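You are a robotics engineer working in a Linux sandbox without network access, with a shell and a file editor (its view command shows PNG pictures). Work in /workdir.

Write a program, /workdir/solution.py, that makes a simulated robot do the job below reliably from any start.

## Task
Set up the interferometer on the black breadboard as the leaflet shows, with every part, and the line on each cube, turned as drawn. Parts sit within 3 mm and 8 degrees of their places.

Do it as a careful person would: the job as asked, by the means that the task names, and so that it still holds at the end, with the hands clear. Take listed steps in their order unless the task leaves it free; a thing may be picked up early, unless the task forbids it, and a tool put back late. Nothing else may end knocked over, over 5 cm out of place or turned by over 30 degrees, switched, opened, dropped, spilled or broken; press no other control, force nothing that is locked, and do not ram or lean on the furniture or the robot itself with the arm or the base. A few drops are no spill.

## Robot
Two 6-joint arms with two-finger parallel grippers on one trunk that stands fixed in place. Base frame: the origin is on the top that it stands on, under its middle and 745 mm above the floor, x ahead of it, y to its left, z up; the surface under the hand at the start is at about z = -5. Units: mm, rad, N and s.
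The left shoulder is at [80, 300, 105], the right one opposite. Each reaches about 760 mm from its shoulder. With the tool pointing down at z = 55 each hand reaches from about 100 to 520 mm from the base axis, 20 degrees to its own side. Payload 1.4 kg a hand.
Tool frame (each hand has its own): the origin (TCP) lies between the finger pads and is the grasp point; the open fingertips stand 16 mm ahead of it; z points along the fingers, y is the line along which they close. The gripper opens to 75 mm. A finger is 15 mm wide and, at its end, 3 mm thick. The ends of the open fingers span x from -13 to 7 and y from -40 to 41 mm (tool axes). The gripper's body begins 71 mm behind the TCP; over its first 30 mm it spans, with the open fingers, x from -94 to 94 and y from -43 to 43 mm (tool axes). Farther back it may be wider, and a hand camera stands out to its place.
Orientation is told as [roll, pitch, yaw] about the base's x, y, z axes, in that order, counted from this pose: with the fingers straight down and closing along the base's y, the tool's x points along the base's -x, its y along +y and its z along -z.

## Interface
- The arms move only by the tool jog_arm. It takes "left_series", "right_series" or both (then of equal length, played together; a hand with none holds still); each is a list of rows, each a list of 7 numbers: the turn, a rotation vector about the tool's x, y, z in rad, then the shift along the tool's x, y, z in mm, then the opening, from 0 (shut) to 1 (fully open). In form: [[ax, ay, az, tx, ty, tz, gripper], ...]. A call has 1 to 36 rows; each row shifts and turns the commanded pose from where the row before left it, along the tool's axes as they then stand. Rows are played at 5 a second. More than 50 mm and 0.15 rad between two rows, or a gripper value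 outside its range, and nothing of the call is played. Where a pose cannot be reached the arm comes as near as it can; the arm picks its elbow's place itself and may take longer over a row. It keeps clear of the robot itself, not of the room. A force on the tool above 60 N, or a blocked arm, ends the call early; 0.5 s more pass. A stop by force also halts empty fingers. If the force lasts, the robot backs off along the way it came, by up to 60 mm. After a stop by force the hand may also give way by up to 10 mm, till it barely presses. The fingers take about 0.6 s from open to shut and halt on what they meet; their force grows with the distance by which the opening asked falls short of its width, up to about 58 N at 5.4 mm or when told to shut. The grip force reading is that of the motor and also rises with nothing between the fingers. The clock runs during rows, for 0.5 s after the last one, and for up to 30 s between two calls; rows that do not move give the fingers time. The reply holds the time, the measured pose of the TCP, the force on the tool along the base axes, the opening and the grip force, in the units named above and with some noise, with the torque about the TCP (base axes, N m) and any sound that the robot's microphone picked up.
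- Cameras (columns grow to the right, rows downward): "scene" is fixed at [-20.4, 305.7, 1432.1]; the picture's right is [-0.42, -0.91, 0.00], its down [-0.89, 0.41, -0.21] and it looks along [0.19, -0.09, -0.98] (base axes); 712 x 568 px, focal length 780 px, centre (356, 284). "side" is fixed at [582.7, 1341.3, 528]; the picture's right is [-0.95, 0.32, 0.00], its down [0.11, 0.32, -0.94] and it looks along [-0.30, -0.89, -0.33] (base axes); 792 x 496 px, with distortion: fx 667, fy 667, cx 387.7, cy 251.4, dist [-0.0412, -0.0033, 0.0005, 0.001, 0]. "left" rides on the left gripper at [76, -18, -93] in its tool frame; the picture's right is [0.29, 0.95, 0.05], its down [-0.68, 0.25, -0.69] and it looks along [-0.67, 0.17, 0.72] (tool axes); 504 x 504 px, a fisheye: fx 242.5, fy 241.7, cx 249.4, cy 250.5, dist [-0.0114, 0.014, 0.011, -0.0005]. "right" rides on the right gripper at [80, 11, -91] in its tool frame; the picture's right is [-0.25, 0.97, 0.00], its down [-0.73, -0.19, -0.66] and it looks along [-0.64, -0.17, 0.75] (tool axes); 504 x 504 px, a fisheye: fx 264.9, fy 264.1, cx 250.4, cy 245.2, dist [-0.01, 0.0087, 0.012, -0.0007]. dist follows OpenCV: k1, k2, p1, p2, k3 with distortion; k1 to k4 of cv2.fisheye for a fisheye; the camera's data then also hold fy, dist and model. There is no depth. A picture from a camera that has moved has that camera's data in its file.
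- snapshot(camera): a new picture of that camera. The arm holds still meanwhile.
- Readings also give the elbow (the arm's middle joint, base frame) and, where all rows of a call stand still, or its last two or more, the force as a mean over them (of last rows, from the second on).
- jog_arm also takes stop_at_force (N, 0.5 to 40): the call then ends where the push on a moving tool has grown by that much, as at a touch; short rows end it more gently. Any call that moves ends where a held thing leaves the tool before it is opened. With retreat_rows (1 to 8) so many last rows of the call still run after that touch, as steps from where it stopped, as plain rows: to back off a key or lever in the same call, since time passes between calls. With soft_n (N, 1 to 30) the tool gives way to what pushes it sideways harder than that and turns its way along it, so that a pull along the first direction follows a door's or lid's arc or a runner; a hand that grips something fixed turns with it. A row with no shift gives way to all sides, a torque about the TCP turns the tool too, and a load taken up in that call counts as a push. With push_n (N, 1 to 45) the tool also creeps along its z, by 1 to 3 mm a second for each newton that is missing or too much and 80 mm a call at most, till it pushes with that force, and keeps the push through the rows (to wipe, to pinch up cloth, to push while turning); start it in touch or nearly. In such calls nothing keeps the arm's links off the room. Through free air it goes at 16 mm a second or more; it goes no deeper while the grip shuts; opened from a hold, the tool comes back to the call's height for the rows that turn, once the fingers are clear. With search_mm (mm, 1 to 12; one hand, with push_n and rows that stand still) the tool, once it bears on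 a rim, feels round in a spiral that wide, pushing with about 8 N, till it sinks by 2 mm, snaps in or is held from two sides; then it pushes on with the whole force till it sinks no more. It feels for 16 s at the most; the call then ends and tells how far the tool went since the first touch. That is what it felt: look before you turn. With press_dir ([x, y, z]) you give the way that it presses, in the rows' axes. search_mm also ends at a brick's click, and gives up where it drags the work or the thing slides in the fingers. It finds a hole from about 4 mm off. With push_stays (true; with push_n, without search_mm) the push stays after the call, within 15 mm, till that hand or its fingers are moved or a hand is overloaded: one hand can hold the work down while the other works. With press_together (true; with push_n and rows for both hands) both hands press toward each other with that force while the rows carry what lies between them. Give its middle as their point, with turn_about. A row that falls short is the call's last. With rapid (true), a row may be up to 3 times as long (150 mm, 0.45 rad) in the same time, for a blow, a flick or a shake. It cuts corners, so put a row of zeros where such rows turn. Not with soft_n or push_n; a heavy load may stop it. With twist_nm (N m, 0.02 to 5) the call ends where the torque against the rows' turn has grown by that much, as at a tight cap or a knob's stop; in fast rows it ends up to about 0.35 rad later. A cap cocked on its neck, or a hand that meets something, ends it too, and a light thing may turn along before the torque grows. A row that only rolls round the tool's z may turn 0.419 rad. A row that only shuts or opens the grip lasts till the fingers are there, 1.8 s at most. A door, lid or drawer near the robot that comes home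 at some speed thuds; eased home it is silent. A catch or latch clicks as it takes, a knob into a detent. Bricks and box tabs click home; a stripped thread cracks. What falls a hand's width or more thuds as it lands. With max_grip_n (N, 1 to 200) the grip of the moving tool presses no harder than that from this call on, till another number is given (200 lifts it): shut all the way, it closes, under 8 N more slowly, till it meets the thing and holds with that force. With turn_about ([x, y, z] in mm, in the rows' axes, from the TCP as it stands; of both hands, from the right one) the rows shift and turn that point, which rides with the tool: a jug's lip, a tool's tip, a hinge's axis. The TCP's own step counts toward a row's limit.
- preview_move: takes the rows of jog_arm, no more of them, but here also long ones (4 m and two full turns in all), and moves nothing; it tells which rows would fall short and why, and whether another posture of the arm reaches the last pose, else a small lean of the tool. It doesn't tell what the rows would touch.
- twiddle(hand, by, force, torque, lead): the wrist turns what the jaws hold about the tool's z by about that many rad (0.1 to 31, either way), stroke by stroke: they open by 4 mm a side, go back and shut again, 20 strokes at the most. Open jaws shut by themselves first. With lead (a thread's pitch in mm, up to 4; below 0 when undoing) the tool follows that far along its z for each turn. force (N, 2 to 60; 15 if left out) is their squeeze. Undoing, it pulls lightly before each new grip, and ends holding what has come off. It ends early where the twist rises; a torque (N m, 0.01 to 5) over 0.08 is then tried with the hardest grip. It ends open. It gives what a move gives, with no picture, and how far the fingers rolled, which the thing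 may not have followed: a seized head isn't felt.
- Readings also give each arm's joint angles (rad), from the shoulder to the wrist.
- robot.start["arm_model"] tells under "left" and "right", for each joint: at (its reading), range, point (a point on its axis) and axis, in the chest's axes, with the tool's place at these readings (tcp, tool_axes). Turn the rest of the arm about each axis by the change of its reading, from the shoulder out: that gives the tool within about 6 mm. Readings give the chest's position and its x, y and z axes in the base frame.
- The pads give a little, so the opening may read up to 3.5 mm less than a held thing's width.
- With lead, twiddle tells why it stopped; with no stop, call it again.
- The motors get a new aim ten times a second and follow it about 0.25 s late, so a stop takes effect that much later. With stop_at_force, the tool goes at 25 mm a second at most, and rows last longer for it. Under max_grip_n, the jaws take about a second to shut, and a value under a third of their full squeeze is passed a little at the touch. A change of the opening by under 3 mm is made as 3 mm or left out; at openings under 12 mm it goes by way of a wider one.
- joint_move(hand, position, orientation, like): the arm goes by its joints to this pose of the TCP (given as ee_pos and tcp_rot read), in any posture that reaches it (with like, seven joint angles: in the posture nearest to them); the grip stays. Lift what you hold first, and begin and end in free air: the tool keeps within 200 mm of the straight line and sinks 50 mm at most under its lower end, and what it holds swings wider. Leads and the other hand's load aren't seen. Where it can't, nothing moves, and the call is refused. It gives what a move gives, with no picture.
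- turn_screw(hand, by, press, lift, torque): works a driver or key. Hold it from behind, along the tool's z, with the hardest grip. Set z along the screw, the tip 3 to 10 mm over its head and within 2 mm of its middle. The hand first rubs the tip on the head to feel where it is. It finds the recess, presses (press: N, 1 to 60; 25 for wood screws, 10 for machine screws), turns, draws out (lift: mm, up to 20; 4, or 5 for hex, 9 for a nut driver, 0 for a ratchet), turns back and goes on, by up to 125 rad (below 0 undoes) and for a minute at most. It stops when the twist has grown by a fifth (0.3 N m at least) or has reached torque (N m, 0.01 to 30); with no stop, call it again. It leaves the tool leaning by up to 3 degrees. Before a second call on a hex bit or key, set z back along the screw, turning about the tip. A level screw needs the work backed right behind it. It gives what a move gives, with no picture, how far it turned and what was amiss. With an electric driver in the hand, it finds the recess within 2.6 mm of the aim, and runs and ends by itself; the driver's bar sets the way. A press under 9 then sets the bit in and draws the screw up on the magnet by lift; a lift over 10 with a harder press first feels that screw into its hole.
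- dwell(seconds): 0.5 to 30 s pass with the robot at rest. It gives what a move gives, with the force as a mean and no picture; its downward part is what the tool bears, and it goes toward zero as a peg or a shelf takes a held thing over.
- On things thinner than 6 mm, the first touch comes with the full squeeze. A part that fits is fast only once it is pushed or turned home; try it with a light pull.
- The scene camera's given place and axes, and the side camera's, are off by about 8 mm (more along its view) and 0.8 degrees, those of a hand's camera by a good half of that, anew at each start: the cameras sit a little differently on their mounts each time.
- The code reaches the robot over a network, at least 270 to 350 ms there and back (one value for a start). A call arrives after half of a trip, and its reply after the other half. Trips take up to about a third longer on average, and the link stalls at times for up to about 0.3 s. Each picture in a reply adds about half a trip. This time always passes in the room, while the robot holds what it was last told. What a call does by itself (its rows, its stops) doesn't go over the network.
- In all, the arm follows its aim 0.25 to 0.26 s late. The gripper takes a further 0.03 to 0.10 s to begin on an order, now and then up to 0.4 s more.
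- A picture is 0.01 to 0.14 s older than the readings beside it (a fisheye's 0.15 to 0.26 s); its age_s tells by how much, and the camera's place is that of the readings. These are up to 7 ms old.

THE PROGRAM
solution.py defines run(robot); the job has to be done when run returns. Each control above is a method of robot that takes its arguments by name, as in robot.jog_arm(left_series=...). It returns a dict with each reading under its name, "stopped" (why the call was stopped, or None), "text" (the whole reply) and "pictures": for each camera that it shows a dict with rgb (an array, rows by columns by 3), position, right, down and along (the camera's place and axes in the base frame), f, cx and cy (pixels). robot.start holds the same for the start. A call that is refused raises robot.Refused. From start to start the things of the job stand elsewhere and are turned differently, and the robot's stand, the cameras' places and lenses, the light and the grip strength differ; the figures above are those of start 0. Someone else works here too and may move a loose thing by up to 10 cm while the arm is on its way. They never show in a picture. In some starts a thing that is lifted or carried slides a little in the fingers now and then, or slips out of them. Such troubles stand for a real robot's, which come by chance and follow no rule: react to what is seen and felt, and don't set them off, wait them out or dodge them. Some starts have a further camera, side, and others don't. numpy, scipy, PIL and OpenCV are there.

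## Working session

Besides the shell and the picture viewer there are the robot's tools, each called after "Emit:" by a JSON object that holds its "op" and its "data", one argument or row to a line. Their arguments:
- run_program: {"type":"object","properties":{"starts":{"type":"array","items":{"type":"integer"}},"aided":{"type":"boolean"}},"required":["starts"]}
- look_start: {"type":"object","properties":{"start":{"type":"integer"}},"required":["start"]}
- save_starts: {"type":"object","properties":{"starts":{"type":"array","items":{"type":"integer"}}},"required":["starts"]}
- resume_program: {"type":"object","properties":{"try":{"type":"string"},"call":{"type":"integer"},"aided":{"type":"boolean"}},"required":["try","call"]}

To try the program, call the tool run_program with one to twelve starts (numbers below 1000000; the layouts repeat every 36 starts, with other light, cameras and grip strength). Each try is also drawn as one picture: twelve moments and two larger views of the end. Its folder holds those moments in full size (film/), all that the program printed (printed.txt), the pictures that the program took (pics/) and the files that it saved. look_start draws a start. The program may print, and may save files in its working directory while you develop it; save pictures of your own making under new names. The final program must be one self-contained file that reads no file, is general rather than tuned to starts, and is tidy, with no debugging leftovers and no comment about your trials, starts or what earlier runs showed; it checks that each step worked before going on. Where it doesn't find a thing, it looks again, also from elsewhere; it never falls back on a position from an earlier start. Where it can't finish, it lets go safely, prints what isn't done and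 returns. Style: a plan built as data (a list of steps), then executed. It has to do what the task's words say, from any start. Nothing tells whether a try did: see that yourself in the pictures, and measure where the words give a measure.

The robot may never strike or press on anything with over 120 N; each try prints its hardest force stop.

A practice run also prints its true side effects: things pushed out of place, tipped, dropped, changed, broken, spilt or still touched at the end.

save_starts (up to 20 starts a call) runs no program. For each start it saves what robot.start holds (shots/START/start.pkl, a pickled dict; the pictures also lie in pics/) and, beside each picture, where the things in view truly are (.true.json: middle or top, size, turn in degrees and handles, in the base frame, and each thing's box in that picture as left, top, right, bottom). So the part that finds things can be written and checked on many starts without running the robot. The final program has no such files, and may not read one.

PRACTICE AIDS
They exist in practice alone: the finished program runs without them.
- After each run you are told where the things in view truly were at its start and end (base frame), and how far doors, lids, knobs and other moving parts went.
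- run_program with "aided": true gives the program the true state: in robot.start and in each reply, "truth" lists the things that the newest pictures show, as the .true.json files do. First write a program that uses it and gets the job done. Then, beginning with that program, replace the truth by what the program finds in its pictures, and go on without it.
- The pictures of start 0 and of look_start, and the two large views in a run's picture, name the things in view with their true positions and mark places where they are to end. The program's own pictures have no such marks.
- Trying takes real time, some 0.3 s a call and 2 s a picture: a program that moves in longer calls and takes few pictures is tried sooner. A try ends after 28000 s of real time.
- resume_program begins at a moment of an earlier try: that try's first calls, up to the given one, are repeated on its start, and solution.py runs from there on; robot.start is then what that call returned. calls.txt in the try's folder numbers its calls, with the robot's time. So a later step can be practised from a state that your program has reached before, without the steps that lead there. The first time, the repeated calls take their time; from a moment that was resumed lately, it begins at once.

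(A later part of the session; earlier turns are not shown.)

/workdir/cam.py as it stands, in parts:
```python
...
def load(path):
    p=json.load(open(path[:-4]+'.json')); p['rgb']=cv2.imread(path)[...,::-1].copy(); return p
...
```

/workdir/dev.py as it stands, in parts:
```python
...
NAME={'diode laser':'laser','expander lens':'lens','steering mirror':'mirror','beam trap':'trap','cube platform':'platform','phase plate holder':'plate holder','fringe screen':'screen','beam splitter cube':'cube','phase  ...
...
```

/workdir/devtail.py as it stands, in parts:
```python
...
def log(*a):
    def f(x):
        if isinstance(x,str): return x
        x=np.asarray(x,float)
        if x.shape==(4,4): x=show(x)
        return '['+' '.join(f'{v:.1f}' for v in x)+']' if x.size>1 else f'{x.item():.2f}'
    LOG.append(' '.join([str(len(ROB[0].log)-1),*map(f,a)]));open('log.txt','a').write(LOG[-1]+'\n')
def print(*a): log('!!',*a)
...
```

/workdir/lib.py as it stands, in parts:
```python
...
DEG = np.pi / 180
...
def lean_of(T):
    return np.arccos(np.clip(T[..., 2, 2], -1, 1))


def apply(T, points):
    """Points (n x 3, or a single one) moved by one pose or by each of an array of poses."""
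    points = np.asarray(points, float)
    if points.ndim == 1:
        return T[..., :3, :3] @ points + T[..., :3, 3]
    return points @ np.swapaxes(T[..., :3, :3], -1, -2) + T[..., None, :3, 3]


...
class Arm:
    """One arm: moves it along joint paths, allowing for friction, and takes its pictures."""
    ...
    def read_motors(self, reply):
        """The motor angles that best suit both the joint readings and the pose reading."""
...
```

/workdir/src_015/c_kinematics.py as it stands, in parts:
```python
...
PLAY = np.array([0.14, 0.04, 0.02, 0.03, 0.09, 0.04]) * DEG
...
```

```bash
cd /workdir; cat src/f_match.py src/g_search.py src/d_camera.py
```

```text
# ---------------------------------------------------------------- fitting shapes to pictures

def visible_features(shape, size, T, view, coarseness=0.03):
    """What the view sees of the shape at T: edge points, their normals in the picture, skin by paint."""
    eye = apply(inv(T), view.T[:3, 3]) / size
    mesh = coarseness * 1.5 ** np.round(np.log(norm(eye)) / np.log(1.5))
    points, along, skin = shape.seen_from(*mesh * np.round(eye / mesh))
    points = apply(T, points * size)
    step = unit(view.project(points + 0.5 * along @ T[:3, :3].T) - view.project(points))
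    return points, np.c_[-step[:, 1], step[:, 0]], {paint: apply(T, p * size) for paint, p in skin.items()}


def doubled(normals):
    return np.stack([normals[..., 0] ** 2 - normals[..., 1] ** 2, 2 * normals[..., 0] * normals[..., 1]], -1)


def paint_shares(skin, view):
    """Each telling paint with its share of the verdict."""
    weights = {paint: len(points) ** 0.3 for paint, points in skin.items() if paint in view.paints}
    return [(paint, weight / sum(weights.values())) for paint, weight in weights.items()]


def verdict(edge, paint):
    return np.maximum(edge + 0.15, 0) / 1.15 * (0.1 + 0.9 * paint ** 1.5)


def match(shape, size, poses, views):
    """How well the views show the shape, from 0 to 1, at each of some poses that differ little."""
    poses = poses.reshape(-1, 4, 4)
    middle = poses[norm(poses - poses.mean(0), axis=(1, 2)).argmin()]
    total, weight = np.zeros(len(poses)), np.zeros(len(poses))
    for view in views:
        points, normals, skin = visible_features(shape, size, middle, view, 0.12)
        if len(points) < 5:
            continue
        to_camera = np.float32(inv(view.T) @ poses @ inv(middle))

        def pixels(p):
            return view.lens.project(np.float32(p) @ np.swapaxes(to_camera[:, :3, :3], 1, 2) + to_camera[:, None, :3, 3])

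        at = pixels(points)
        shown = sample(view.valid, at).mean(1)
        edge = np.sum(sample(view.edges, at) * doubled(normals), 2).mean(1) / (shown + 0.02)
        paint, known = 0.01, 0.02
        for name, share in paint_shares(skin, view):
            at = pixels(skin[name])
            paint += share * sample(view.paints[name], at).mean(1) / 255
            known += share * sample(view.valid, at).mean(1)
        total += shown * verdict(edge, paint / known)
        weight += shown
    return total / np.maximum(weight, 0.3)


def outline_match(shape, size, T, views):
    """The share of the shape's edges that lie right on edges in the views."""
    hits, count = 0, 5
    for view in views:
        points, normals, _ = visible_features(shape, size, T, view)
        found, weight = nearest_edges(view, points, normals, 2)
        hits += weight @ np.exp(-np.sum((found - view.project(points)) ** 2, 1))
        count += view.shows(points).sum()
    return hits / count


def nearest_edges(view, points, normals, reach):
    """Look along each normal for the picture's edge: its pixel, and a weight from 0 to 1."""
    steps = np.arange(-reach - 0.5, reach + 0.6, 0.5)
    start = view.project(points)
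    line = start[:, None] + normals[:, None] * steps[:, None]
    across = doubled(normals)[:, None]
    strength = np.sqrt(np.maximum(np.sum(sample(view.tensor, line, cv2.INTER_CUBIC)[..., :2] * across, 2), 0))
    clear = np.sum(sample(view.edges, line) * across, 2)[:, 1:-1]
    peak = (strength[:, 1:-1] >= strength[:, :-2]) & (strength[:, 1:-1] > strength[:, 2:])
    merit = peak * np.maximum(clear, 0) * strength[:, 1:-1] ** 0.3 * np.exp(-(steps[1:-1] / reach) ** 2)
    rows, best = np.arange(len(points)), merit.argmax(1)
    fine = np.clip(peak_offset(*[strength[rows, best + k] for k in range(3)]), -0.5, 0.5)
    weight = (merit[rows, best] > 0) * ramp(clear[rows, best], 0.15, 0.8)
    return start + normals * (steps[best + 1] + 0.5 * fine)[:, None], weight


def refine(shape, size, T, views, freedom, frame=None, reaches=(4, 3, 2, 2, 1.5, 1.5)):
    """Move the pose T until the shape's edges lie on those in the views.

    freedom holds the expected error of T: turns about and shifts along the axes of frame.
    """
    frame = pose(at=T[:3, 3]) if frame is None else frame
    freedom, x = np.asarray(freedom, float), np.zeros(6)

    def moved(x):
        return frame @ nudge(x * freedom) @ inv(frame) @ T

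    for reach in reaches:
        now = moved(x)
        trials = moved(x + np.vstack([np.zeros(6), 0.01 * np.eye(6)])) @ inv(now)
        A, b = np.eye(6), -x
        for view in views:
            points, normals, _ = visible_features(shape, size, now, view)
            if len(points) < 5:
                continue
            found, weight = nearest_edges(view, points, normals, reach)
            gaps = np.sum((view.project(apply(trials, points)) - found) * normals, 2)
            J = (gaps[1:] - gaps[0]) / 0.01
            weight = weight / (1 + (gaps[0] / (0.4 * reach)) ** 2)
            A, b = A + (J * weight) @ J.T, b - J @ (weight * gaps[0])
        x = x + np.linalg.solve(A, b)
    return moved(x)


# ---------------------------------------------------------------- finding parts

def scan(kind, size, views, places, count):
    """Those of the places where the views look most as if such a part stood there."""
    paint, (_, _, height), _, reach = kind.mark
    votes, voters = np.zeros(len(places)), np.full(len(places), 1e-9)
    marks = np.float32(places + EZ * size * height)
    for view in views:
        pixels, distance = view.project(marks), norm(marks - view.T[:3, 3], axis=1)
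        gaps = cv2.distanceTransform(np.uint8(view.paints[paint] * (1 - view.bare_table) < 75), cv2.DIST_L2, 3)
        weight = sample(view.valid, pixels) * (view.lens.focal[0] / distance) ** 2
        votes += weight * (sample(gaps, pixels) * distance / view.lens.focal[0] < reach)
        voters += weight
    places = places[votes > 0.55 * voters]
    scores = np.zeros(len(places))
    tiles = (places[:, :2] // 80) @ (1, 100)
    for here in (tiles == tile for tile in np.unique(tiles)):
        near = nearest_views(views, places[here].mean(0) + EZ * size * height, 3)
        scores[here] = np.max([match(kind.shape, size, pose(at=places[here]) @ turn, near)
                               for turn in standing_turns(kind, 22.5)], 0)
    return peaks_among(places, scores, 20, count)


def peaks_among(points, scores, apart, count):
    peaks = []
    while len(peaks) < count and scores.max(initial=0) > 0.1:
        peaks.append(points[scores.argmax()])
        scores[norm(points - peaks[-1], axis=1) < apart] = 0
    return peaks


def standing_turns(kind, step=15):
    return spin(EZ, np.arange(0, kind.period - 1e-6, step * DEG))


def nearest_views(views, point, count):
    """The views that show a point in most detail, no two from the same direction."""
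    chosen = []
    for view in sorted(views[::-1], key=lambda view: norm(view.T[:3, 3] - point) / view.lens.focal[0]):
        alike = [unit(view.T[:3, 3] - point) @ unit(other.T[:3, 3] - point) > 0.98 for other in chosen]
        if len(chosen) < count and not any(alike) and view.shows(point + grid(*[(-10, 10)] * 3)).all():
            chosen.append(view)
    return chosen


def best_matches(kind, size, views, turns, places, count=1):
    """The best (score, pose) pairs among the given turns, each at the best of the places."""
    found = []
    for turn in turns:
        poses = pose(at=places) @ turn
        scores = match(kind.shape, size, poses, views)
        found.append((scores.max(), poses[scores.argmax()]))
    return sorted(found, key=lambda entry: -entry[0])[:count]


def patch_round(place, reach, step):
    steps = np.arange(-round(reach / step), round(reach / step) + 1) * step
    offsets = grid(steps, steps, [0])
    return place + offsets[norm(offsets, axis=1) < reach + step / 2]


def fit_standing(kind, size, views, place, reach):
    """Score and pose of a part that stands within reach of a place."""
    found = []
    for _, T in best_matches(kind, size, views, standing_turns(kind), patch_round(place, reach, 2), 3):
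        T = refine(kind.shape, size, T, views, (0, 0, 0.2, 4, 4, 0), reaches=(3, 2, 1.5))
        found.append((match(kind.shape, size, T, views)[0], T))
    return max(found, key=lambda entry: entry[0])


def fit_near(kind, size, views, T, reach):
    """Pose of a part that may have been shifted within reach of T, and turned a little."""
    turns = spin(EZ, np.arange(-12, 13, 4) * DEG) @ pose(turn_of(T))
    fits = [refine(kind.shape, size, start, views, (0, 0, 0.1, reach / 3, reach / 3, 0.5), reaches=(3, 2, 1.5, 1.5))
            for _, start in [(0, T)] + best_matches(kind, size, views, turns, patch_round(T[:3, 3], reach, 1), 2)]
    return max(fits, key=lambda fit: outline_match(kind.shape, size, fit, views))


def fit_held(kind, size, views, T):
    """Pose, in the tool frame, of a part that was at T and may have slid and swung between the pads since."""
    poses = nudge(grid([0], np.arange(-9, 10) * 2.5 * DEG, [0], np.arange(-12, 13, 1.5), [0], np.arange(-6, 19, 1.5))) @ T
    corners = size * grid(*np.c_[kind.shape.low, kind.shape.high])

    def moved(a, b):
        return norm(apply(a, corners) - apply(b, corners), axis=-1).mean(-1)

    scores, starts = match(kind.shape, size, poses, views), [T]
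    for _ in range(10):
        starts.append(poses[scores.argmax()])
        scores[moved(poses, starts[-1]) < 3] = 0
    fits = [refine(kind.shape, size, start, views, (0.05, 0.05, 0.04, 1.5, 1, 1.5), np.eye(4)) for start in starts]
    return max(fits, key=lambda fit: outline_match(kind.shape, size, fit, views) * (1 - 0.1 * ramp(moved(fit, T), 1, 10)))


def find_blobs(paint, radius, views, points, count):
    """Those of the points where the views best agree on a lump of this paint and radius."""
    votes, voters = np.zeros(len(points)), np.full(len(points), 0.5)
    for view in views:
        sums = cv2.integral(view.paints[paint] * (1 - view.bare_table) / 255, sdepth=cv2.CV_32F)
        scale = view.lens.focal[0] / norm(points - view.T[:3, 3], axis=1)
        seen = view.shows(points) & (scale > 0.4) & (scale < 2)
        pixels, scale = view.project(points[seen]), scale[seen]
        inner, outer = (sample(sums, pixels[:, None] + half[:, None, None] * grid((-1, 1), (-1, 1)), border=cv2.BORDER_REPLICATE)
                        @ (1, -1, -1, 1) / (4 * half ** 2) for half in (radius * scale, 2 * radius * scale))
        votes[seen] += scale * np.maximum(inner - outer, 0) ** 0.3
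        voters[seen] += scale
    points, scores = points[votes > 0.2 * voters], (votes / voters)[votes > 0.2 * voters]
    around = KDTree(points).query_ball_point(points, 9)
    return peaks_among(points, scores * [s >= scores[near].max() for s, near in zip(scores, around)], 12, count)


def fit_tumbled(kind, size, views, place):
    """Score and pose of a part that lies anyhow, with its mark near a place."""
    chance = np.random.default_rng(0)
    turns = pose(Rotation.random(int(350 * kind.period), chance).as_rotvec()) @ pose(at=-size * np.array(kind.mark.centre))
    found = best_matches(kind, size, views, turns, place + grid(*[(-4, 0, 4)] * 3), 60)
    for spread, count in ((1, 40), (0.7, 20), (0.4, 6)):
        trials = [about(place, nudge(chance.normal(0, spread * np.repeat([0.12, 2.5], 3), (250, 6)))) @ T for _, T in found]
        scores = [match(kind.shape, size, poses, views) for poses in trials]
        found = sorted([(s.max(), poses[s.argmax()]) for s, poses in zip(scores, trials)], key=lambda e: -e[0])[:count]
    fits = [refine(kind.shape, size, T, views, np.repeat([0.1, 3], 3), pose(at=place)) for _, T in found]
    T = max(fits, key=lambda fit: outline_match(kind.shape, size, fit, views) * match(kind.shape, size, fit, views)[0])
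    return match(kind.shape, size, T, views)[0], T


# ---------------------------------------------------------------- pictures

def camera_pose(picture):
    axes = np.array([picture[key] for key in ("right", "down", "along")]).T
    return pose(Rotation.from_matrix(axes).as_rotvec(), picture["position"])


def sample(image, pixels, mode=cv2.INTER_LINEAR, border=cv2.BORDER_CONSTANT):
    """Image values at an array of pixel positions; zero outside."""
    flat = pixels.reshape(-1, 2)
    width = min(max(len(flat), 1), 4096)
    padded = np.zeros((max(1, -(-len(flat) // width)) * width, 2), np.float32)
    padded[:len(flat)] = flat
    values = cv2.remap(image, padded.reshape(-1, width, 2), None, mode, borderMode=border)
    values = values.reshape(len(padded), -1)[:len(flat)]
    return values.reshape(pixels.shape[:-1] + image.shape[2:])


class Lens:
    """Maps points in a camera's own frame to pixels."""

    def __init__(self, picture):
        self.fisheye = picture.get("model") == "fisheye"
        self.focal = np.array([picture["f"], picture.get("fy", picture["f"])], np.float32)
        self.centre = np.array([picture["cx"], picture["cy"]], np.float32)
        self.dist = [float(k) for k in picture.get("dist", np.zeros(5))]
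        self.shape = picture["rgb"].shape[:2]

    def project(self, points):
        x, y, z = np.moveaxis(points, -1, 0)
        k = self.dist
        if self.fisheye:
            r = np.sqrt(x * x + y * y) + 1e-9
            t = np.arctan2(r, z)
            t2 = t * t
            gain = t * (1 + t2 * (k[0] + t2 * (k[1] + t2 * (k[2] + t2 * k[3])))) / r
        else:
            z = np.maximum(z, 1e-3)
            r2 = np.minimum((x * x + y * y) / (z * z), 1)
            gain = (1 + r2 * (k[0] + r2 * (k[1] + r2 * k[4]))) / z
        gain = np.where(z > 1, gain, 1e3)
        return np.stack([x * gain, y * gain], -1) * self.focal + self.centre


def ramp(x, zero, one):
    return np.clip((x - zero) / (one - zero), 0, 1)


class View:
    """A picture with the pose of its camera, and the edges and paints found in it."""

    TABLE = grid(range(120, 520, 20), range(-600, 800, 20), [0])

    def __init__(self, picture, T, covered=()):
        self.rgb = np.ascontiguousarray(picture["rgb"], np.uint8)
        self.lens = Lens(picture)
        self.T = T
        self.valid = np.ones(self.lens.shape, np.float32)
        if self.lens.fisheye:
            labels = cv2.connectedComponents(np.uint8(cv2.blur(self.rgb, (5, 5)).max(2) < 9))[1]
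            rim = np.isin(labels, [n for n in labels[[0, 0, -1, -1], [0, -1, 0, -1]] if n])
            self.valid[ndimage.binary_dilation(rim, iterations=7)] = 0
        for corners in covered:
            pixels = self.lens.project(corners)
            cv2.fillConvexPoly(self.valid, cv2.convexHull(np.int32(pixels.clip(-3e3, 3e3).round())), 0)
        self.valid = cv2.erode(self.valid, np.ones((3, 3)), borderValue=0)
        self.table_pixels = self.project(self.TABLE[self.shows(self.TABLE)])

    def at(self, T):
        """The same picture with another pose for its camera."""
        view = copy.copy(self)
        view.T = T
        return view

    def project(self, points):
        return self.lens.project((points - self.T[:3, 3]) @ self.T[:3, :3])

    def shows(self, points):
        return sample(self.valid, self.project(points)) > 0.9

    @property
    def balanced(self):
        """The picture divided by the table's colour."""
        colours = sample(self.rgb, self.table_pixels)
        if len(colours) < 50:
            colours = self.rgb[self.valid > 0]
        light = colours.sum(1)
        low, high = np.percentile(light, [45, 80])
        return np.float32(self.rgb / (np.median(colours[(light >= low) & (light <= high)], 0) + 1))

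    @cached_property
    def tensor(self):
        """Energy of colour steps and of thin lines, by direction: xx - yy, 2 xy and xx + yy."""
        def slopes(image):
            return [cv2.Scharr(image, -1, *order) / 32 for order in ((1, 0), (0, 1))]

        def energy(x, y):
            return np.dstack([np.mean(g, 2) for g in (x * x - y * y, 2 * x * y, x * x + y * y)])

        x, y = slopes(cv2.GaussianBlur(np.sqrt(self.balanced + 0.05), (0, 0), 0.7))
        return energy(x, y) + energy(*slopes(x)) + energy(*slopes(y))

    @cached_property
    def edges(self):
        """Edge direction as a doubled angle, of length near one on a clear edge."""
        floor = 0.006 ** 2 + 4 * np.percentile(self.tensor[..., 2][self.valid > 0], 30)
        return np.float32(self.tensor[..., :2] / (self.tensor[..., 2:] + floor) * self.valid[..., None])

    @cached_property
    def bare_table(self):
        """One where the picture shows the table: wide, plain stretches of its colour."""
        colour = cv2.blur(self.balanced, (3, 3))
        light = colour.mean(2)
        plain = np.uint8((np.abs(np.log(light + 1e-3)) < 0.5) & (np.ptp(colour, axis=2) < 0.17 * light)
                         & (norm(cv2.blur(self.edges, (3, 3)), axis=2) < 0.6) & (self.valid > 0))
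        labels = cv2.connectedComponents(cv2.erode(plain, np.ones((3, 3))), connectivity=4)[1]
        wide = np.unique(labels[cv2.distanceTransform(plain, cv2.DIST_L2, 3) > 20])
        return cv2.dilate(np.float32(np.isin(labels, wide)), np.ones((5, 5)))

    def changes(self, earlier):
        """One where the picture differs from an earlier one of the same fixed camera."""
        gap = cv2.blur(np.sqrt(self.balanced + 0.05) - np.sqrt(earlier.balanced + 0.05), (2, 2))
        gap = cv2.blur(np.abs(gap).max(2), (3, 3))
        return np.float32(gap > 0.035 + 2 * np.median(gap))

    @cached_property
    def paints(self):
        """For each paint, how well each pixel suits it, from 0 to 255."""
        hue, saturation, value = cv2.split(cv2.cvtColor(self.balanced + 0.03, cv2.COLOR_RGB2HSV))

        def tint(middle, width, least=0.4):
            return ramp(np.abs(wrap(hue - middle, 360)), width + 8, width) * ramp(saturation, least / 2, least)

        grey = ramp(saturation, 0.45, 0.25)
        maps = dict(red=tint(355, 14), orange=tint(24, 10), brass=tint(38, 14, 0.35), yellow=tint(52, 12),
                    green=tint(130, 30), blue=tint(212, 18), black=ramp(value, 0.9, 0.62),
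                    ink=ramp(value / cv2.dilate(value, np.ones((9, 9))), 0.95, 0.7),
                    white=grey * ramp(value, 1.0, 1.3), alloy=grey * ramp(value, 0.6, 1.0),
                    card=grey * ramp(value, 0.7, 1.1))
        return {paint: np.uint8(255 * suits * self.valid) for paint, suits in maps.items()}
```

```bash
cd /workdir; cat > t40.py <<'E'
from dev import *
L=pickle.load(open('runs/016_start0/log.pkl','rb'))
for i in (516,520,523,529,532,535,549,563):
    n,k,r=L[i]
    print(i,n,[t for t in r.get('truth',[]) if 'holder' in t['name'] and 'plate' in t['name']])
print([t['name'] for t in L[0][2]['truth']])
print(L[532][2]['text'])
E
python t40.py; cat src/i_bench.py
```

```text
516 snapshot [{'name': 'phase plate holder', 'centre': [492.0, 46.0, 25.0], 'size': [43.0, 14.0, 58.0], 'yaw': -45.0, 'tilt': 0, 'foot_top_z': [-5.0, 54.0]}]
520 snapshot [{'name': 'phase plate holder', 'centre': [490.0, 47.0, 61.0], 'size': [43.0, 14.0, 58.0], 'yaw': -44.0, 'tilt': 1, 'foot_top_z': [32.0, 91.0]}]
523 snapshot [{'name': 'phase plate holder', 'centre': [329.0, 137.0, 87.0], 'size': [43.0, 14.0, 58.0], 'yaw': -5.0, 'tilt': 0, 'foot_top_z': [58.0, 116.0]}]
529 snapshot [{'name': 'phase plate holder', 'centre': [325.0, 137.0, 91.0], 'size': [43.0, 14.0, 58.0], 'yaw': -8.0, 'tilt': 11, 'foot_top_z': [58.0, 124.0]}]
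532 jog_arm [{'name': 'phase plate holder', 'centre': [327.0, 137.0, 73.0], 'size': [43.0, 14.0, 58.0], 'yaw': -6.0, 'tilt': 1, 'foot_top_z': [43.0, 103.0]}]
535 snapshot [{'name': 'phase plate holder', 'centre': [326.0, 138.0, 88.0], 'size': [43.0, 14.0, 58.0], 'yaw': -6.0, 'tilt': 1, 'foot_top_z': [58.0, 118.0]}]
549 snapshot [{'name': 'phase plate holder', 'centre': [329.0, 136.0, 85.0], 'size': [43.0, 14.0, 58.0], 'yaw': -7.0, 'tilt': 2, 'foot_top_z': [56.0, 115.0]}]
563 snapshot [{'name': 'phase plate holder', 'centre': [331.0, 139.0, 95.0], 'size': [43.0, 14.0, 58.0], 'yaw': -11.0, 'tilt': 12, 'foot_top_z': [61.0, 128.0]}]
['diode laser', 'expander lens', 'cube platform', 'cube platform', 'steering mirror', 'steering mirror', 'phase plate holder', 'fringe screen', 'beam trap', 'beam splitter cube', 'beam splitter cube', 'phase plate', 'objective cell', 'phase plate stand', 'target cell', 'post stand']
t: 1130.6
left_ee_pos: [325.9, 136.8, 104.1]
left_tcp_rot: [0.049, -0.504, -0.18]
left_contact_force: [0.6, -1.3, 7.7]
left_wrist_torque: [0.03, 0.17, 0.05]
left_opening: 13.7
left_grip_force: 45.4
left_joint angles: [0.632, -0.096, 0.0, 2.026, 0.77, 1.829, 0.407]
left_elbow: [55.9, 302.9, 368.0]
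right_ee_pos: [34.7, -587.0, 303.3]
right_tcp_rot: [0.007, -0.723, -1.665]
right_contact_force: [1.6, 1.1, -2.3]
right_wrist_torque: [0.01, -0.05, -0.03]
right_opening: 75.1
right_grip_force: 0.1
right_joint angles: [-1.662, -0.23, 0.0, 1.401, 1.248, 1.566, 0.002]
right_elbow: [64.1, -259.9, 362.1]
left joints allow a turn about the tool's z of: [2.618, -1.571]
chest position: [0.1, -0.1, 104.9]
chest axes: [[1.0, 0.0, 0.0001], [0.0, 1.0, 0.0], [-0.0001, 0.0, 1.0]]
# ---------------------------------------------------------------- the bench

HOLDER_TOP, HOLDER_FLOOR = 38, 4
HOLDER = Shape(pillar((0, HOLDER_TOP), 12.5, "black"), box(10, (-21, -12), (22, 32), "black"))
HOLDERS = [(-150, -75), (-87.5, -75), (-25, -75), (100, -75), (-25, 12.5), (37.5, 12.5), (100, 12.5),
           (162.5, 12.5), (100, 75)]
# The match from which a part counts as found, and the outline match from which it is still there.
FOUND, THERE = 0.3, 0.25
# How far a stand lifts the parts that come in one.
STAND_FLOORS = {"screen": 4, "plate": 5}


def spread_out(points, count):
    """Indices of some of the points, as far from each other as can be."""
    chosen = [norm(points - points.mean(0), axis=1).argmin()]
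    while len(chosen) < min(count, len(points)):
        chosen.append(norm(points[:, None] - points[chosen], axis=2).min(1).argmax())
    return chosen


class Part:
    def __init__(self, kind, pose):
        self.kind, self.pose = kind, pose


class Bench:
    """The arms, the board and the things around them, as far as they have been measured."""

    def __init__(self, robot):
        self.robot = robot
        self.arms = [Arm(robot, hand) for hand in ("left", "right")]
        self.scene_pose = camera_pose(robot.start["pictures"]["scene"])
        self.overviews = [View(robot.start["pictures"]["scene"], self.scene_pose)]
        self.views, self.parts = [], []
        self.board, self.size, self.table, self.backdrop = None, 1.0, 0.0, None

    def overview(self):
        view = View(self.robot.snapshot(camera="scene")["pictures"]["scene"], self.scene_pose)
        self.views, self.overviews = [view], [self.overviews[0], view]
        return view

    def fold_arms(self):
        for arm in self.arms:
            arm.asked_opening = FULL_OPENING
            arm.follow(eased(np.array([arm.angles, np.r_[arm.angles[0], arm.rest[1:]], arm.rest])))

    def park(self, room, but=None):
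        for arm in self.arms:
            if arm is not but and np.abs(arm.angles - arm.rest).max() > 0.1:
                arm.travel(room, arm.rest)

    def visit(self, arm, q):
        """Bring the open hand to a viewpoint, if it has a way there."""
        self.park(self.blind_room, but=arm)
        arm.asked_opening = FULL_OPENING
        try:
            arm.travel(self.blind_room, q)
        except NoWay:
            return False
        return True

    def on_board(self, T):
        return rescaled(inv(self.board) @ T, 1 / self.size)

    def drift(self, view):
        """The small motion from where the arm reckons its view to be to where the board's holes put it."""
        seen = sight_board_closely(view, self.on_board(view.T), 4)
        if not seen:
            return np.eye(4)
        return fuse(view.T, ARM_NOISE, self.board @ rescaled(seen.camera, self.size), seen.spread) @ inv(view.T)

    def set_board(self, board, size):
        self.board, self.size = board, size
        self.table = board[2, 3] - BOARD_THICK * size
        self.backdrop = backdrop(self.overviews, board, size, self.table)
        self.blind_room = Room(self.table, [np.maximum(heights, PART_HEIGHT + 10) for heights in self.backdrop])

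    def room(self, without=None):
        """The obstacles, less the one part that the hand is to touch."""
        things = [(HOLDER, self.board @ shift(x * self.size, y * self.size)) for x, y in HOLDERS]
        things += [(part.kind.shape, part.pose) for part in self.parts if part is not without]
        maps = [heights.copy() for heights in self.backdrop]
        if without:
            own = norm(CELLS[..., :2] - np.float32(self.middle(without)[:2]), axis=-1) < 32
            for heights in maps[1:]:
                heights[own] = maps[0][own]
        return Room(self.table, maps, [apply(T, self.size * outline) for shape, T in things for outline in shape.outlines])

    def middle(self, part):
        return apply(part.pose, self.size * part.kind.shape.middle)

    def find_board(self):
        """Find the board roughly; returns how the scene camera sees it."""
        for _ in range(3):
            view = self.overview()
            for board, size in find_board(view):
                sighting = sight_board(view, rescaled(inv(board) @ view.T, 1 / size))
                if sighting:
                    self.set_board(board, size)
                    return sighting
        raise Trouble("the breadboard isn't in sight")

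    def board_viewpoints(self, arm, count):
        """Joint angles, unlike each other, from which the hand's camera sees many holes well."""
        holes = apply(self.board, on_plane(grid(range(-7, 8), range(-3, 4))) * PITCH * self.size)
        shown, offsets = arm.would_see(arm.viewpoints, holes)
        q = arm.viewpoints[np.sum(shown & (np.sum(offsets ** 2, 2) < -480 * offsets[..., 2]), 1) >= 22]
        q = q[arm.risk(self.blind_room, q) == 0]
        return sorted(q[spread_out(q, count)], key=lambda angles: angles[5]) if len(q) >= count else []

    def calibrate(self):
        """Measure the board and the errors of the arms and cameras. An arm that can't see it stays idle."""
        from_above = self.find_board()
        taken = []
        for arm in self.arms:
            for q in self.board_viewpoints(arm, 14):
                if self.visit(arm, q):
                    view = arm.look()
                    taken.append((arm, arm.angles, view, sight_board(view, self.on_board(view.T))))
        sightings = [(arm.hand, q, seen) for arm, q, _, seen in taken if seen]
        self.arms = [arm for arm in self.arms if sum(hand == arm.hand for hand, _, _ in sightings) >= 7]
        if not self.arms:
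            raise Trouble("the hands' cameras don't make out the breadboard")
        board, size, misfit = calibrate({arm.hand: arm.model for arm in self.arms}, sightings, self.board, self.size)
        if misfit > 4:
            raise Trouble("the arms' readings don't agree with their pictures")
        self.scene_pose = fuse(self.scene_pose, SCENE_NOISE, board @ rescaled(from_above.camera, size), from_above.spread)
        for view in self.overviews:
            view.T = self.scene_pose
        for arm, q, view, _ in taken:
            view.T = arm.model.tool(q) @ arm.model.mount
            self.views += [view] if arm in self.arms else []
        self.set_board(board, size)

    @cached_property
    def work_area(self):
        """The cells on the table that an arm can reach."""
        table = cv2.morphologyEx(np.uint8(self.backdrop[1] == 0), cv2.MORPH_CLOSE, disc(130),
                                 borderType=cv2.BORDER_REPLICATE)
        reach = np.min([norm(CELLS[..., :2] - arm.foot[:2, 3], axis=-1) for arm in self.arms], 0)
        return (((cv2.dilate(table, disc(60)) > 0) | (reach < 200)) & (reach < 700)
                & (self.backdrop[0] < 2 * BOARD_THICK))

    def survey(self, points, times, least):
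        """Take close pictures until no further one would show at least so many points that lack some."""
        shown, offsets = (np.concatenate(c) for c in zip(*[arm.would_see(arm.viewpoints, points) for arm in self.arms]))
        owners = [(arm, q) for arm in self.arms for q in arm.viewpoints]
        worth, directions = shown * ramp(norm(offsets, axis=2), 440, 230), unit(offsets)
        lacking, chosen = np.full(len(points), times), []

        def count(seen, direction):
            lacking[seen] -= 1
            worth[(np.einsum("vpk,pk->vp", directions, direction) > 0.93) & seen] = 0

        for view in self.views:
            offset = points - view.T[:3, 3]
            count(view.shows(points) & (norm(offset, axis=1) < 400), np.float32(unit(offset)))
        for _ in range(400):
            gains = worth @ np.float32(lacking > 0)
            best = gains.argmax()
            if gains[best] < least or len(chosen) >= 24:
                break
            arm, q = owners[best]
            if arm.risk(self.blind_room, q, hand_points(FULL_OPENING, arm.model.mount)) == 0:
                chosen.append((arm, q))
                count(worth[best] > 0.2, directions[best])
            worth[best] = 0
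        for arm, q in sorted(chosen, key=lambda entry: (entry[0].side, -entry[0].side * entry[1][0])):
            if self.visit(arm, q):
                view = arm.look()
                self.views.append(view.at(self.drift(view) @ view.T))

    def places(self, cells):
        """Points on the table, or on the board where that lies."""
        return CELLS[cells] + np.outer(self.table + self.backdrop[0][cells], EZ)

    def standing(self, kind, cells):
        """Scored parts of a kind that may stand on these cells."""
        places = self.places(cells) + EZ * self.size * STAND_FLOORS.get(kind.name, 0)
        for place in scan(kind, self.size, self.views, places, 6):
            views = nearest_views(self.views, place + EZ * self.size * kind.mark.centre[2], 6)
            score, T = fit_standing(kind, self.size, views, place, 4)
            yield score * min(1, 0.25 + len(views) / 4), Part(kind, T)

    def lumps(self, kind, cells):
        """Points over these cells where the mark of such a part may be, apart from those of known parts."""
        places = self.places(cells)
        places = places[np.unique(places[:, :2] // 5, axis=0, return_index=True)[1]]
        points = np.float32(places[:, None] + grid([0], [0], range(3, 100, 5))).reshape(-1, 3)
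        known = [apply(part.pose, self.size * np.array(part.kind.mark.centre)) for part in self.parts if part.kind is kind]
        return [point for point in find_blobs(kind.mark.paint, self.size * kind.mark.radius, self.views, points, 10)
                if all(norm(point - mark) > 15 for mark in known)]

    def admit(self, score, part):
        """Add a part that was seen well enough, is missing, and doesn't overlap a known one."""
        skin = apply(part.pose, self.size * part.kind.shape.skin)
        overlaps = [np.mean(other.kind.shape.distance(apply(inv(other.pose), skin) / self.size) < 1) > 0.45
                    or norm(self.middle(part) - self.middle(other)) < 15 for other in self.parts]
        log("admit", part.kind.name, score, self.middle(part), lean_of(part.pose) / DEG, any(overlaps)) if score > 0.25 else 0
        if score > FOUND and part.kind in self.missing() and not any(overlaps):
            self.parts.append(part)

    def take_stock(self, cells):
        found = [entry for kind in self.missing() for entry in self.standing(kind, cells)]
        for score, part in sorted(found, key=lambda entry: -entry[0]):
            self.admit(score, part)

    def missing(self):
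        return [kind for kind in KINDS.values() if sum(part.kind is kind for part in self.parts) < kind.count]

    def spots(self, cells):
        """A few points that stand for whatever is on these cells."""
        places = self.places(cells)
        tiles = np.unique(places[:, :2] // 45, axis=0, return_inverse=True)[1].ravel()
        return np.reshape([places[tiles == tile].mean(0) for tile in np.unique(tiles)], (-1, 3)) + 40 * EZ

    def find_parts(self):
        covered = self.work_area & (self.backdrop[1] > self.backdrop[0])
        self.survey(self.spots(covered), 2, 2.5)
        self.take_stock(ndimage.binary_dilation(covered, iterations=4))
        self.search(self.work_area)

    def search(self, cells):
        """Look closely at whatever may be a missing part on these cells, standing or fallen."""
        if self.missing():
            self.survey(np.reshape([p for kind in self.missing() for p in self.lumps(kind, cells)], (-1, 3)), 3, 0.3)
            self.take_stock(cells)
        for kind in self.missing():
            for place in self.lumps(kind, cells):
                views = nearest_views(self.views, place, 4)
                if len(views) > 2 and kind in self.missing():
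                    score, T = fit_tumbled(kind, self.size, views, place)
                    self.admit(score - 0.03, Part(kind, T))

    def look_again(self, lost=None):
        """Measure anew wherever the overview has changed, and seek the parts that have left their places."""
        self.park(self.room(without=lost))
        changes = self.overviews[-1].changes(self.overview())
        self.set_board(self.board, self.size)
        cells = self.work_area & np.any([sample(changes, self.views[0].project(CELLS + np.float32(EZ * (self.table + z)))) > 0.5
                                         for z in (5, 35, 70)], 0)
        doubted = [part for part in self.parts if part is lost
                   or cells[norm(CELLS[..., :2] - np.float32(self.middle(part)[:2]), axis=-1) < 20].any()]
        self.survey(np.vstack([self.spots(cells & (self.backdrop[1] > 0)), *map(self.middle, doubted)]), 2, 0.4)
        for part in doubted:
            views = nearest_views(self.views, apply(part.pose, self.size * np.array(part.kind.mark.centre)), 4)
            part.pose = fit_near(part.kind, self.size, views, part.pose, 3)
            log("confirm", part.kind.name, [match(part.kind.shape, self.size, part.pose, views)[0] * 10, 10 * outline_match(part.kind.shape, self.size, part.pose, views), len(views)], self.on_board(part.pose))
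            if outline_match(part.kind.shape, self.size, part.pose, views) < THERE:
                self.parts.remove(part)
        self.search(ndimage.binary_dilation(cells, iterations=4))
        if self.missing():
            self.find_parts()

    def free_berths(self, part, room):
        """Where a part may wait for another grip: in a free holder, or on an open stretch of table."""
        berths = []
        if "steel" in part.kind.shape.paints:
            for x, y in HOLDERS:
                T = self.board @ pose(at=self.size * np.array([x, y, HOLDER_FLOOR]))
                if all(norm((other.pose - T)[:2, 3]) > 20 for other in self.parts if other is not part):
                    berths.append(Berth(T, self.size * (HOLDER_TOP - HOLDER_FLOOR), 3))
        clear = CELL * cv2.distanceTransform(np.uint8((room.maps[..., 1] == 0) & self.work_area), cv2.DIST_L2, 3)
        places, clear = self.places(clear > 28), clear[clear > 28]
        reach = np.array([norm(places[:, :2] - arm.foot[:2, 3], axis=1) for arm in self.arms])
        merit = np.minimum(clear, 70) - 0.1 * np.abs(reach - 330).sum(0)
        for _ in range(30):
            best = merit.argmax()
            if merit[best] > -np.inf:
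                berths.append(Berth(pose(at=places[best]), 0, 2 if part.kind.name == "cube" else 6 + 100 / clear[best]))
                merit[norm(places - places[best], axis=1) < 50] = -np.inf
        return berths
```

```bash
cd /workdir; cat src/c_kinematics.py | sed -n 45,98p; cat > tr.py <<'E'
from dev import *
def load(run):
    L=pickle.load(open(f'runs/{run}/log.pkl','rb'));D=pickle.load(open(f'runs/{run}/dump.pkl','rb'))
    class R: start=L[0][2]
    arms={h:Arm(R,h) for h in D['errors']}
    tools={h:[] for h in arms}
    for h,a in arms.items(): a.model.errors=D['errors'][h]
    for n,k,r in L:
        for h,a in arms.items():
            if n=='jog_arm' and h+'_series' in k:
                m=a.read_motors(r);a.slack=np.clip(a.slack-(m-a.motors),-PLAY,PLAY);a.motors=m
            tools[h].append(a.tool)
    return L,D,arms,tools
def carries(run):
    lines=[l.split() for l in open(f'runs/{run}/log.txt')]
    out=[]
    for l in lines:
        if len(l)>1 and l[1]=='==':
            j=[i for i,w in enumerate(l) if w in('left','right')][0];cur=(' '.join(l[2:j]),l[j],float(l[j+3]))
        if len(l)>1 and l[1]=='closed': out.append((int(l[0]),*cur))
    return out
E
cat > t41.py <<'E'
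from tr import *
import sys
run=sys.argv[1]
L,D,arms,tools=load(run)
for i0,name,h,lean in carries(run):
    prev=None;out=[]
    for i in range(i0,len(L)):
        n,k,r=L[i]
        if n=='jog_arm' and h+'_series' in k and k[h+'_series'][-1][6]>0: break
        if n!='jog_arm': continue
        c=[t for t in r.get('truth',[]) if NAME.get(t['name'])==name]
        if not c: continue
        T=tools[h][i];t=min(c,key=lambda t:norm(t['centre']-T[:3,3]))
        p=apply(inv(T),np.array(t['centre']))
        if prev is None: p0=prev=p;T0=T;pt=0
        tilt=lean_of(T@inv(T0))/DEG
        if norm(p-prev)>2.2 or abs(t['tilt']-tilt-pt)>2.5: out.append(f"{i}:{np.round(p-p0).astype(int)} tilt {t['tilt']}/{tilt:.0f}");prev=p;pt=t['tilt']-tilt
    print(i0,i,name,h,lean,'|',' ; '.join(out[:9]))
E
for s in 0 3 7; do python t41.py 016_start$s; done
```

```text
    a, b, c = UPPER_ARM, np.hypot(*FOREARM), np.hypot(out, up)
    with np.errstate(invalid="ignore"):
        shoulder = np.arctan2(out, up) - np.arccos((a * a + c * c - b * b) / (2 * a * c))
        elbow = np.arcsin((a * a + b * b - c * c) / (2 * a * b)) + np.arctan2(*FOREARM[::-1])
    R = spin(EZ, -yaw) @ spin(EY, -pitch) @ R
    roll = np.arctan2(R[..., 2, 1], R[..., 1, 1])
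    return np.stack([swing, shoulder, elbow, pitch - shoulder - elbow, yaw, roll], -1)


def joint_room(q):
    """Angle left to a joint limit, a stretched elbow or a wrist over the foot; negative if out of reach."""
    forearm = q[..., 1] + q[..., 2]
    out = (SHOULDER + UPPER_ARM * np.sin(q[..., 1]) + FOREARM[0] * np.cos(forearm) + FOREARM[1] * np.sin(forearm)
           + WRIST * np.cos(forearm + q[..., 3]))
    limits = np.minimum(q - JOINT_LOW, JOINT_HIGH - q).min(-1)
    return np.nan_to_num(np.min([limits, (q[..., 2] + 1.15) / 2, (out - 80) / 300], 0), nan=-1.0)


def sag(q):
    """How far each joint gives, unseen by its motor, under the weight of the links beyond it."""
    pitch, yaw = q[..., 1:4].sum(-1), q[..., 4]
    at_wrist = np.cos(pitch) * (1.1 + 0.95 * np.cos(yaw))
    at_elbow = at_wrist + 5.25 * np.cos(q[..., 1] + q[..., 2] - 0.24)
    at_shoulder = at_elbow + 8.5 * np.sin(q[..., 1])
    sideways = -0.96 * np.sin(pitch) * np.sin(yaw)
    return np.stack([0 * yaw, at_shoulder, at_elbow, at_wrist, sideways, 0 * yaw], -1) * GIVE


class ArmModel:
    """Where tool and hand camera truly are for given joint angles."""

    # Spread of each error: foot tilt, foot shift, joint zeros, camera turn and camera shift.
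    SPREAD = np.r_[np.array([0.4, 1.2]) * DEG, [0.7] * 3, np.array([1.2, 0.7, 1.2, 2.5, 2, 2.5]) * DEG,
                   [0.35 * DEG] * 3, [3.5, 3.5, 6]]

    def __init__(self, foot, mount):
        self.foot = np.asarray(foot, float)
        self.given_mount = mount
        self.set_errors(np.zeros(len(self.SPREAD)))

    def set_errors(self, errors):
        self.errors = errors
        self.base = pose([*errors[:2], 0], self.foot + errors[2:5])
        self.zeros = errors[5:11]
        self.mount = self.given_mount @ nudge(errors[11:])

    def tool(self, q):
        return self.base @ forward(q + self.zeros + sag(q))

    def angles(self, T):
        q = backward(inv(self.base) @ T) - self.zeros
        return q - sag(q - sag(q))


280 305 platform right -30.0 | 284:[-4  6  0] tilt 1/2
318 336 platform left -12.0 | 322:[0 2 2] tilt 1/1
518 765 plate holder left -30.0 | 522:[ 1 -1  2] tilt 0/2 ; 548:[ 3 -1  6] tilt 2/2 ; 560:[ 0 -1  5] tilt 12/11 ; 562:[2 0 6] tilt 12/11 ; 575:[ 3 -1  4] tilt 1/4 ; 599:[6 0 5] tilt 3/6 ; 610:[ 3 -1  4] tilt 5/9 ; 622:[5 0 5] tilt 3/8 ; 626:[ 2 -2  5] tilt 8/12
773 793 plate holder left -24.0 | 
800 818 trap left -30.0 | 804:[ 6  1 -1] tilt 1/2
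826 843 mirror left -0.0 | 830:[ 7 -4 -4] tilt 1/1
851 869 screen left -24.0 | 855:[ 3 -1 -1] tilt 0/1
879 898 mirror right -18.0 | 880:[ 2  0 -2] tilt 0/0 ; 883:[ 1 -1  0] tilt 2/2
908 926 mirror left -12.0 | 912:[-2 -1  0] tilt 1/2 ; 913:[-3 -3  1] tilt 3/3 ; 922:[-3 -3  1] tilt 1/4
935 954 lens left -18.0 | 939:[2 4 1] tilt 1/0
962 1041 laser left -18.0 | 966:[ 8  4 -2] tilt 1/2
1048 1214 plate left -42.0 | 1052:[ 2  2 -1] tilt 1/1 ; 1062:[1 4 0] tilt 4/3 ; 1067:[ 3  3 -1] tilt 4/4 ; 1083:[1 3 1] tilt 12/12
1258 1430 plate holder left -18.0 | 1266:[2 0 4] tilt 4/4 ; 1311:[0 0 3] tilt 8/7 ; 1315:[2 0 4] tilt 1/1 ; 1322:[ 2 -1  6] tilt 1/1 ; 1359:[1 0 4] tilt 11/9 ; 1363:[1 0 7] tilt 17/16 ; 1372:[3 0 6] tilt 1/3 ; 1380:[ 2 -1  7] tilt 10/9 ; 1392:[3 0 6] tilt 1/3
1439 1473 plate holder left -18.0 | 1443:[-3  0 -2] tilt 1/3 ; 1445:[-3 -1 -2] tilt 8/7 ; 1465:[-3 -1 -2] tilt 1/3
1486 1521 cube right -30.0 | 1487:[2 1 0] tilt 1/1 ; 1490:[4 2 4] tilt 0/1 ; 1509:[ 6 -5  6] tilt 3/1 ; 1511:[ 7 -6  6] tilt 2/3
1533 1727 cube left -30.0 | 1537:[-6 -1 -1] tilt 2/0 ; 1541:[-6 -1 -1] tilt 1/2 ; 1594:[-5 -1 -2] tilt 2/1 ; 1604:[-5  0 -2] tilt 1/3 ; 1649:[-5 -1 -2] tilt 1/1 ; 1714:[-2 -1  0] tilt 3/3
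1737 1753 cube left -30.0 | 
1760 1955 cube left -30.0 | 1764:[-3  2 -1] tilt 1/1 ; 1832:[-3  0 -2] tilt 3/5 ; 1866:[-4  2 -1] tilt 1/2 ; 1886:[-5  1 -2] tilt 5/3 ; 1890:[-2  1 -1] tilt 3/4 ; 1919:[-4  1 -2] tilt 2/0 ; 1923:[-3  1 -1] tilt 3/4 ; 1938:[-4  1 -3] tilt 4/6 ; 1940:[-3  1 -1] tilt 4/6
1963 1979 cube left -30.0 | 
1987 2003 cube left -30.0 | 
2011 2027 cube left -30.0 | 
161 223 platform right -24.0 | 165:[-12   2   7] tilt 1/5 ; 169:[-11   3   6] tilt 2/9 ; 218:[-13   2   7] tilt 1/8
233 239 platform right -30.0 | 234:[ 0 -2 -1] tilt 1/0 ; 237:[ 111 -122  106] tilt 87/1 ; 238:[ 116 -127  115] tilt 77/1
352 505 plate holder right 6.0 | 356:[ 6  3 -5] tilt 2/2 ; 404:[5 3 1] tilt 5/4 ; 409:[4 2 4] tilt 6/4 ; 417:[5 2 2] tilt 5/3 ; 421:[3 1 5] tilt 23/22 ; 423:[2 4 5] tilt 25/23 ; 425:[2 2 7] tilt 28/26 ; 427:[2 3 4] tilt 9/6 ; 429:[4 2 5] tilt 10/8
515 536 trap left -24.0 | 519:[ 3 -1  2] tilt 2/3 ; 530:[3 2 2] tilt 2/3 ; 533:[ 4 -1  2] tilt 1/2
546 578 trap right -24.0 | 547:[ 2  2 -1] tilt 1/0 ; 550:[ 3  5 -3] tilt 1/1
588 634 mirror right -18.0 | 592:[ 4 -8  7] tilt 1/1
642 689 screen right -30.0 | 646:[ 9 -1  1] tilt 2/2 ; 678:[ 8 -2  1] tilt 6/9 ; 684:[ 9 -1  1] tilt 2/2
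700 721 mirror right -12.0 | 704:[ 6 -1  2] tilt 2/0
728 744 mirror right -6.0 | 
755 774 laser left -24.0 | 759:[ 7 -3  4] tilt 2/1
784 819 laser right -24.0 | 788:[13 -6 -4] tilt 2/3 ; 792:[12 -4 -4] tilt 1/4 ; 801:[13 -6 -4] tilt 2/3 ; 805:[12 -3 -4] tilt 2/3
830 1006 plate right -6.0 | 834:[-1  0  3] tilt 1/3 ; 910:[-2 -1  5] tilt 2/5 ; 951:[-2  0  4] tilt 2/1 ; 955:[-2  0  4] tilt 1/4 ; 990:[-2  1  3] tilt 2/1 ; 994:[-7  2  8] tilt 1/7
1014 1098 plate right -6.0 | 1018:[ 6 -4 -3] tilt 1/3 ; 1020:[ 5 -1 -4] tilt 16/14 ; 1031:[ 7 -2 -5] tilt 16/14 ; 1035:[ 6 -2 -4] tilt 15/14 ; 1046:[ 5 -1 -6] tilt 8/7 ; 1049:[  5  -1 -10] tilt 7/7 ; 1050:[ 6 -1 -8] tilt 7/7 ; 1051:[ 6 -2 -5] tilt 7/7 ; 1053:[ 6 -4 -6] tilt 12/10
162 181 mirror left -0.0 | 166:[  1 -16  -4] tilt 1/3 ; 168:[ -1 -14  -4] tilt 2/3
189 208 screen left -24.0 | 193:[ 3 -3 -4] tilt 1/4 ; 204:[ 3 -1 -3] tilt 2/4 ; 206:[ 2 -3 -3] tilt 1/4
218 237 mirror left -12.0 | 222:[ 3  2 -2] tilt 7/4 ; 223:[2 8 2] tilt 2/6 ; 225:[3 8 1] tilt 0/7
244 262 lens left -12.0 | 248:[-1 12  2] tilt 0/3 ; 250:[-1 13  1] tilt 6/7
269 303 laser left -0.0 | 273:[18  0 -5] tilt 1/3
312 330 platform left -18.0 | 316:[ 6 14  1] tilt 1/5
339 374 plate holder left -24.0 | 340:[ 2  0 -1] tilt 0/0 ; 343:[-5 11 -2] tilt 1/3
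384 402 trap left -30.0 | 388:[ 3 -1  5] tilt 0/3
413 518 plate left -30.0 | 414:[ 0 -2  0] tilt 1/0 ; 417:[ 3 -5 -4] tilt 1/5 ; 434:[ 1 -6 -4] tilt 3/2 ; 438:[ 3 -5 -4] tilt 1/4 ; 502:[ 2 -7 -4] tilt 4/4 ; 508:[ 2 -5 -4] tilt 2/4
527 731 plate left -24.0 | 676:[-1  2  1] tilt 2/2 ; 714:[-1  1 -2] tilt 4/3 ; 718:[-6  6  8] tilt 2/5
739 974 plate left -18.0 | 740:[-1 -2  0] tilt 0/0 ; 743:[ 6 -5 -6] tilt 1/5 ; 760:[ 5 -7 -7] tilt 3/2 ; 764:[ 6 -6 -7] tilt 1/5 ; 812:[ 5 -6 -7] tilt 2/3 ; 815:[ 4 -7 -7] tilt 4/1 ; 817:[  3  -6 -10] tilt 7/3 ; 818:[ 4 -7 -7] tilt 7/3 ; 821:[ 6 -8 -6] tilt 3/3
1036 1053 plate holder left -18.0 | 1040:[-1 -2 -1] tilt 0/3 ; 1041:[-2 -7 -1] tilt 1/6
1062 1078 cube left -24.0 | 1066:[ 0 -3  1] tilt 2/3 ; 1068:[-2 -1  1] tilt 2/3
1086 1102 cube left -24.0 | 
1110 1126 cube left -24.0 | 1111:[ 2 -2  0] tilt 1/1
1133 1149 cube left -24.0 | 
1158 1174 cube left -24.0 | 1162:[ 1 -2  0] tilt 1/1
1183 1345 cube left -24.0 | 1184:[ 1 -3 -1] tilt 0/0 ; 1187:[10 10 -3] tilt 1/5 ; 1333:[ 0 -1  0] tilt 1/1
1352 1517 cube left -24.0 | 1356:[10 11 -2] tilt 2/6 ; 1505:[-1 -1  0] tilt 1/1
```

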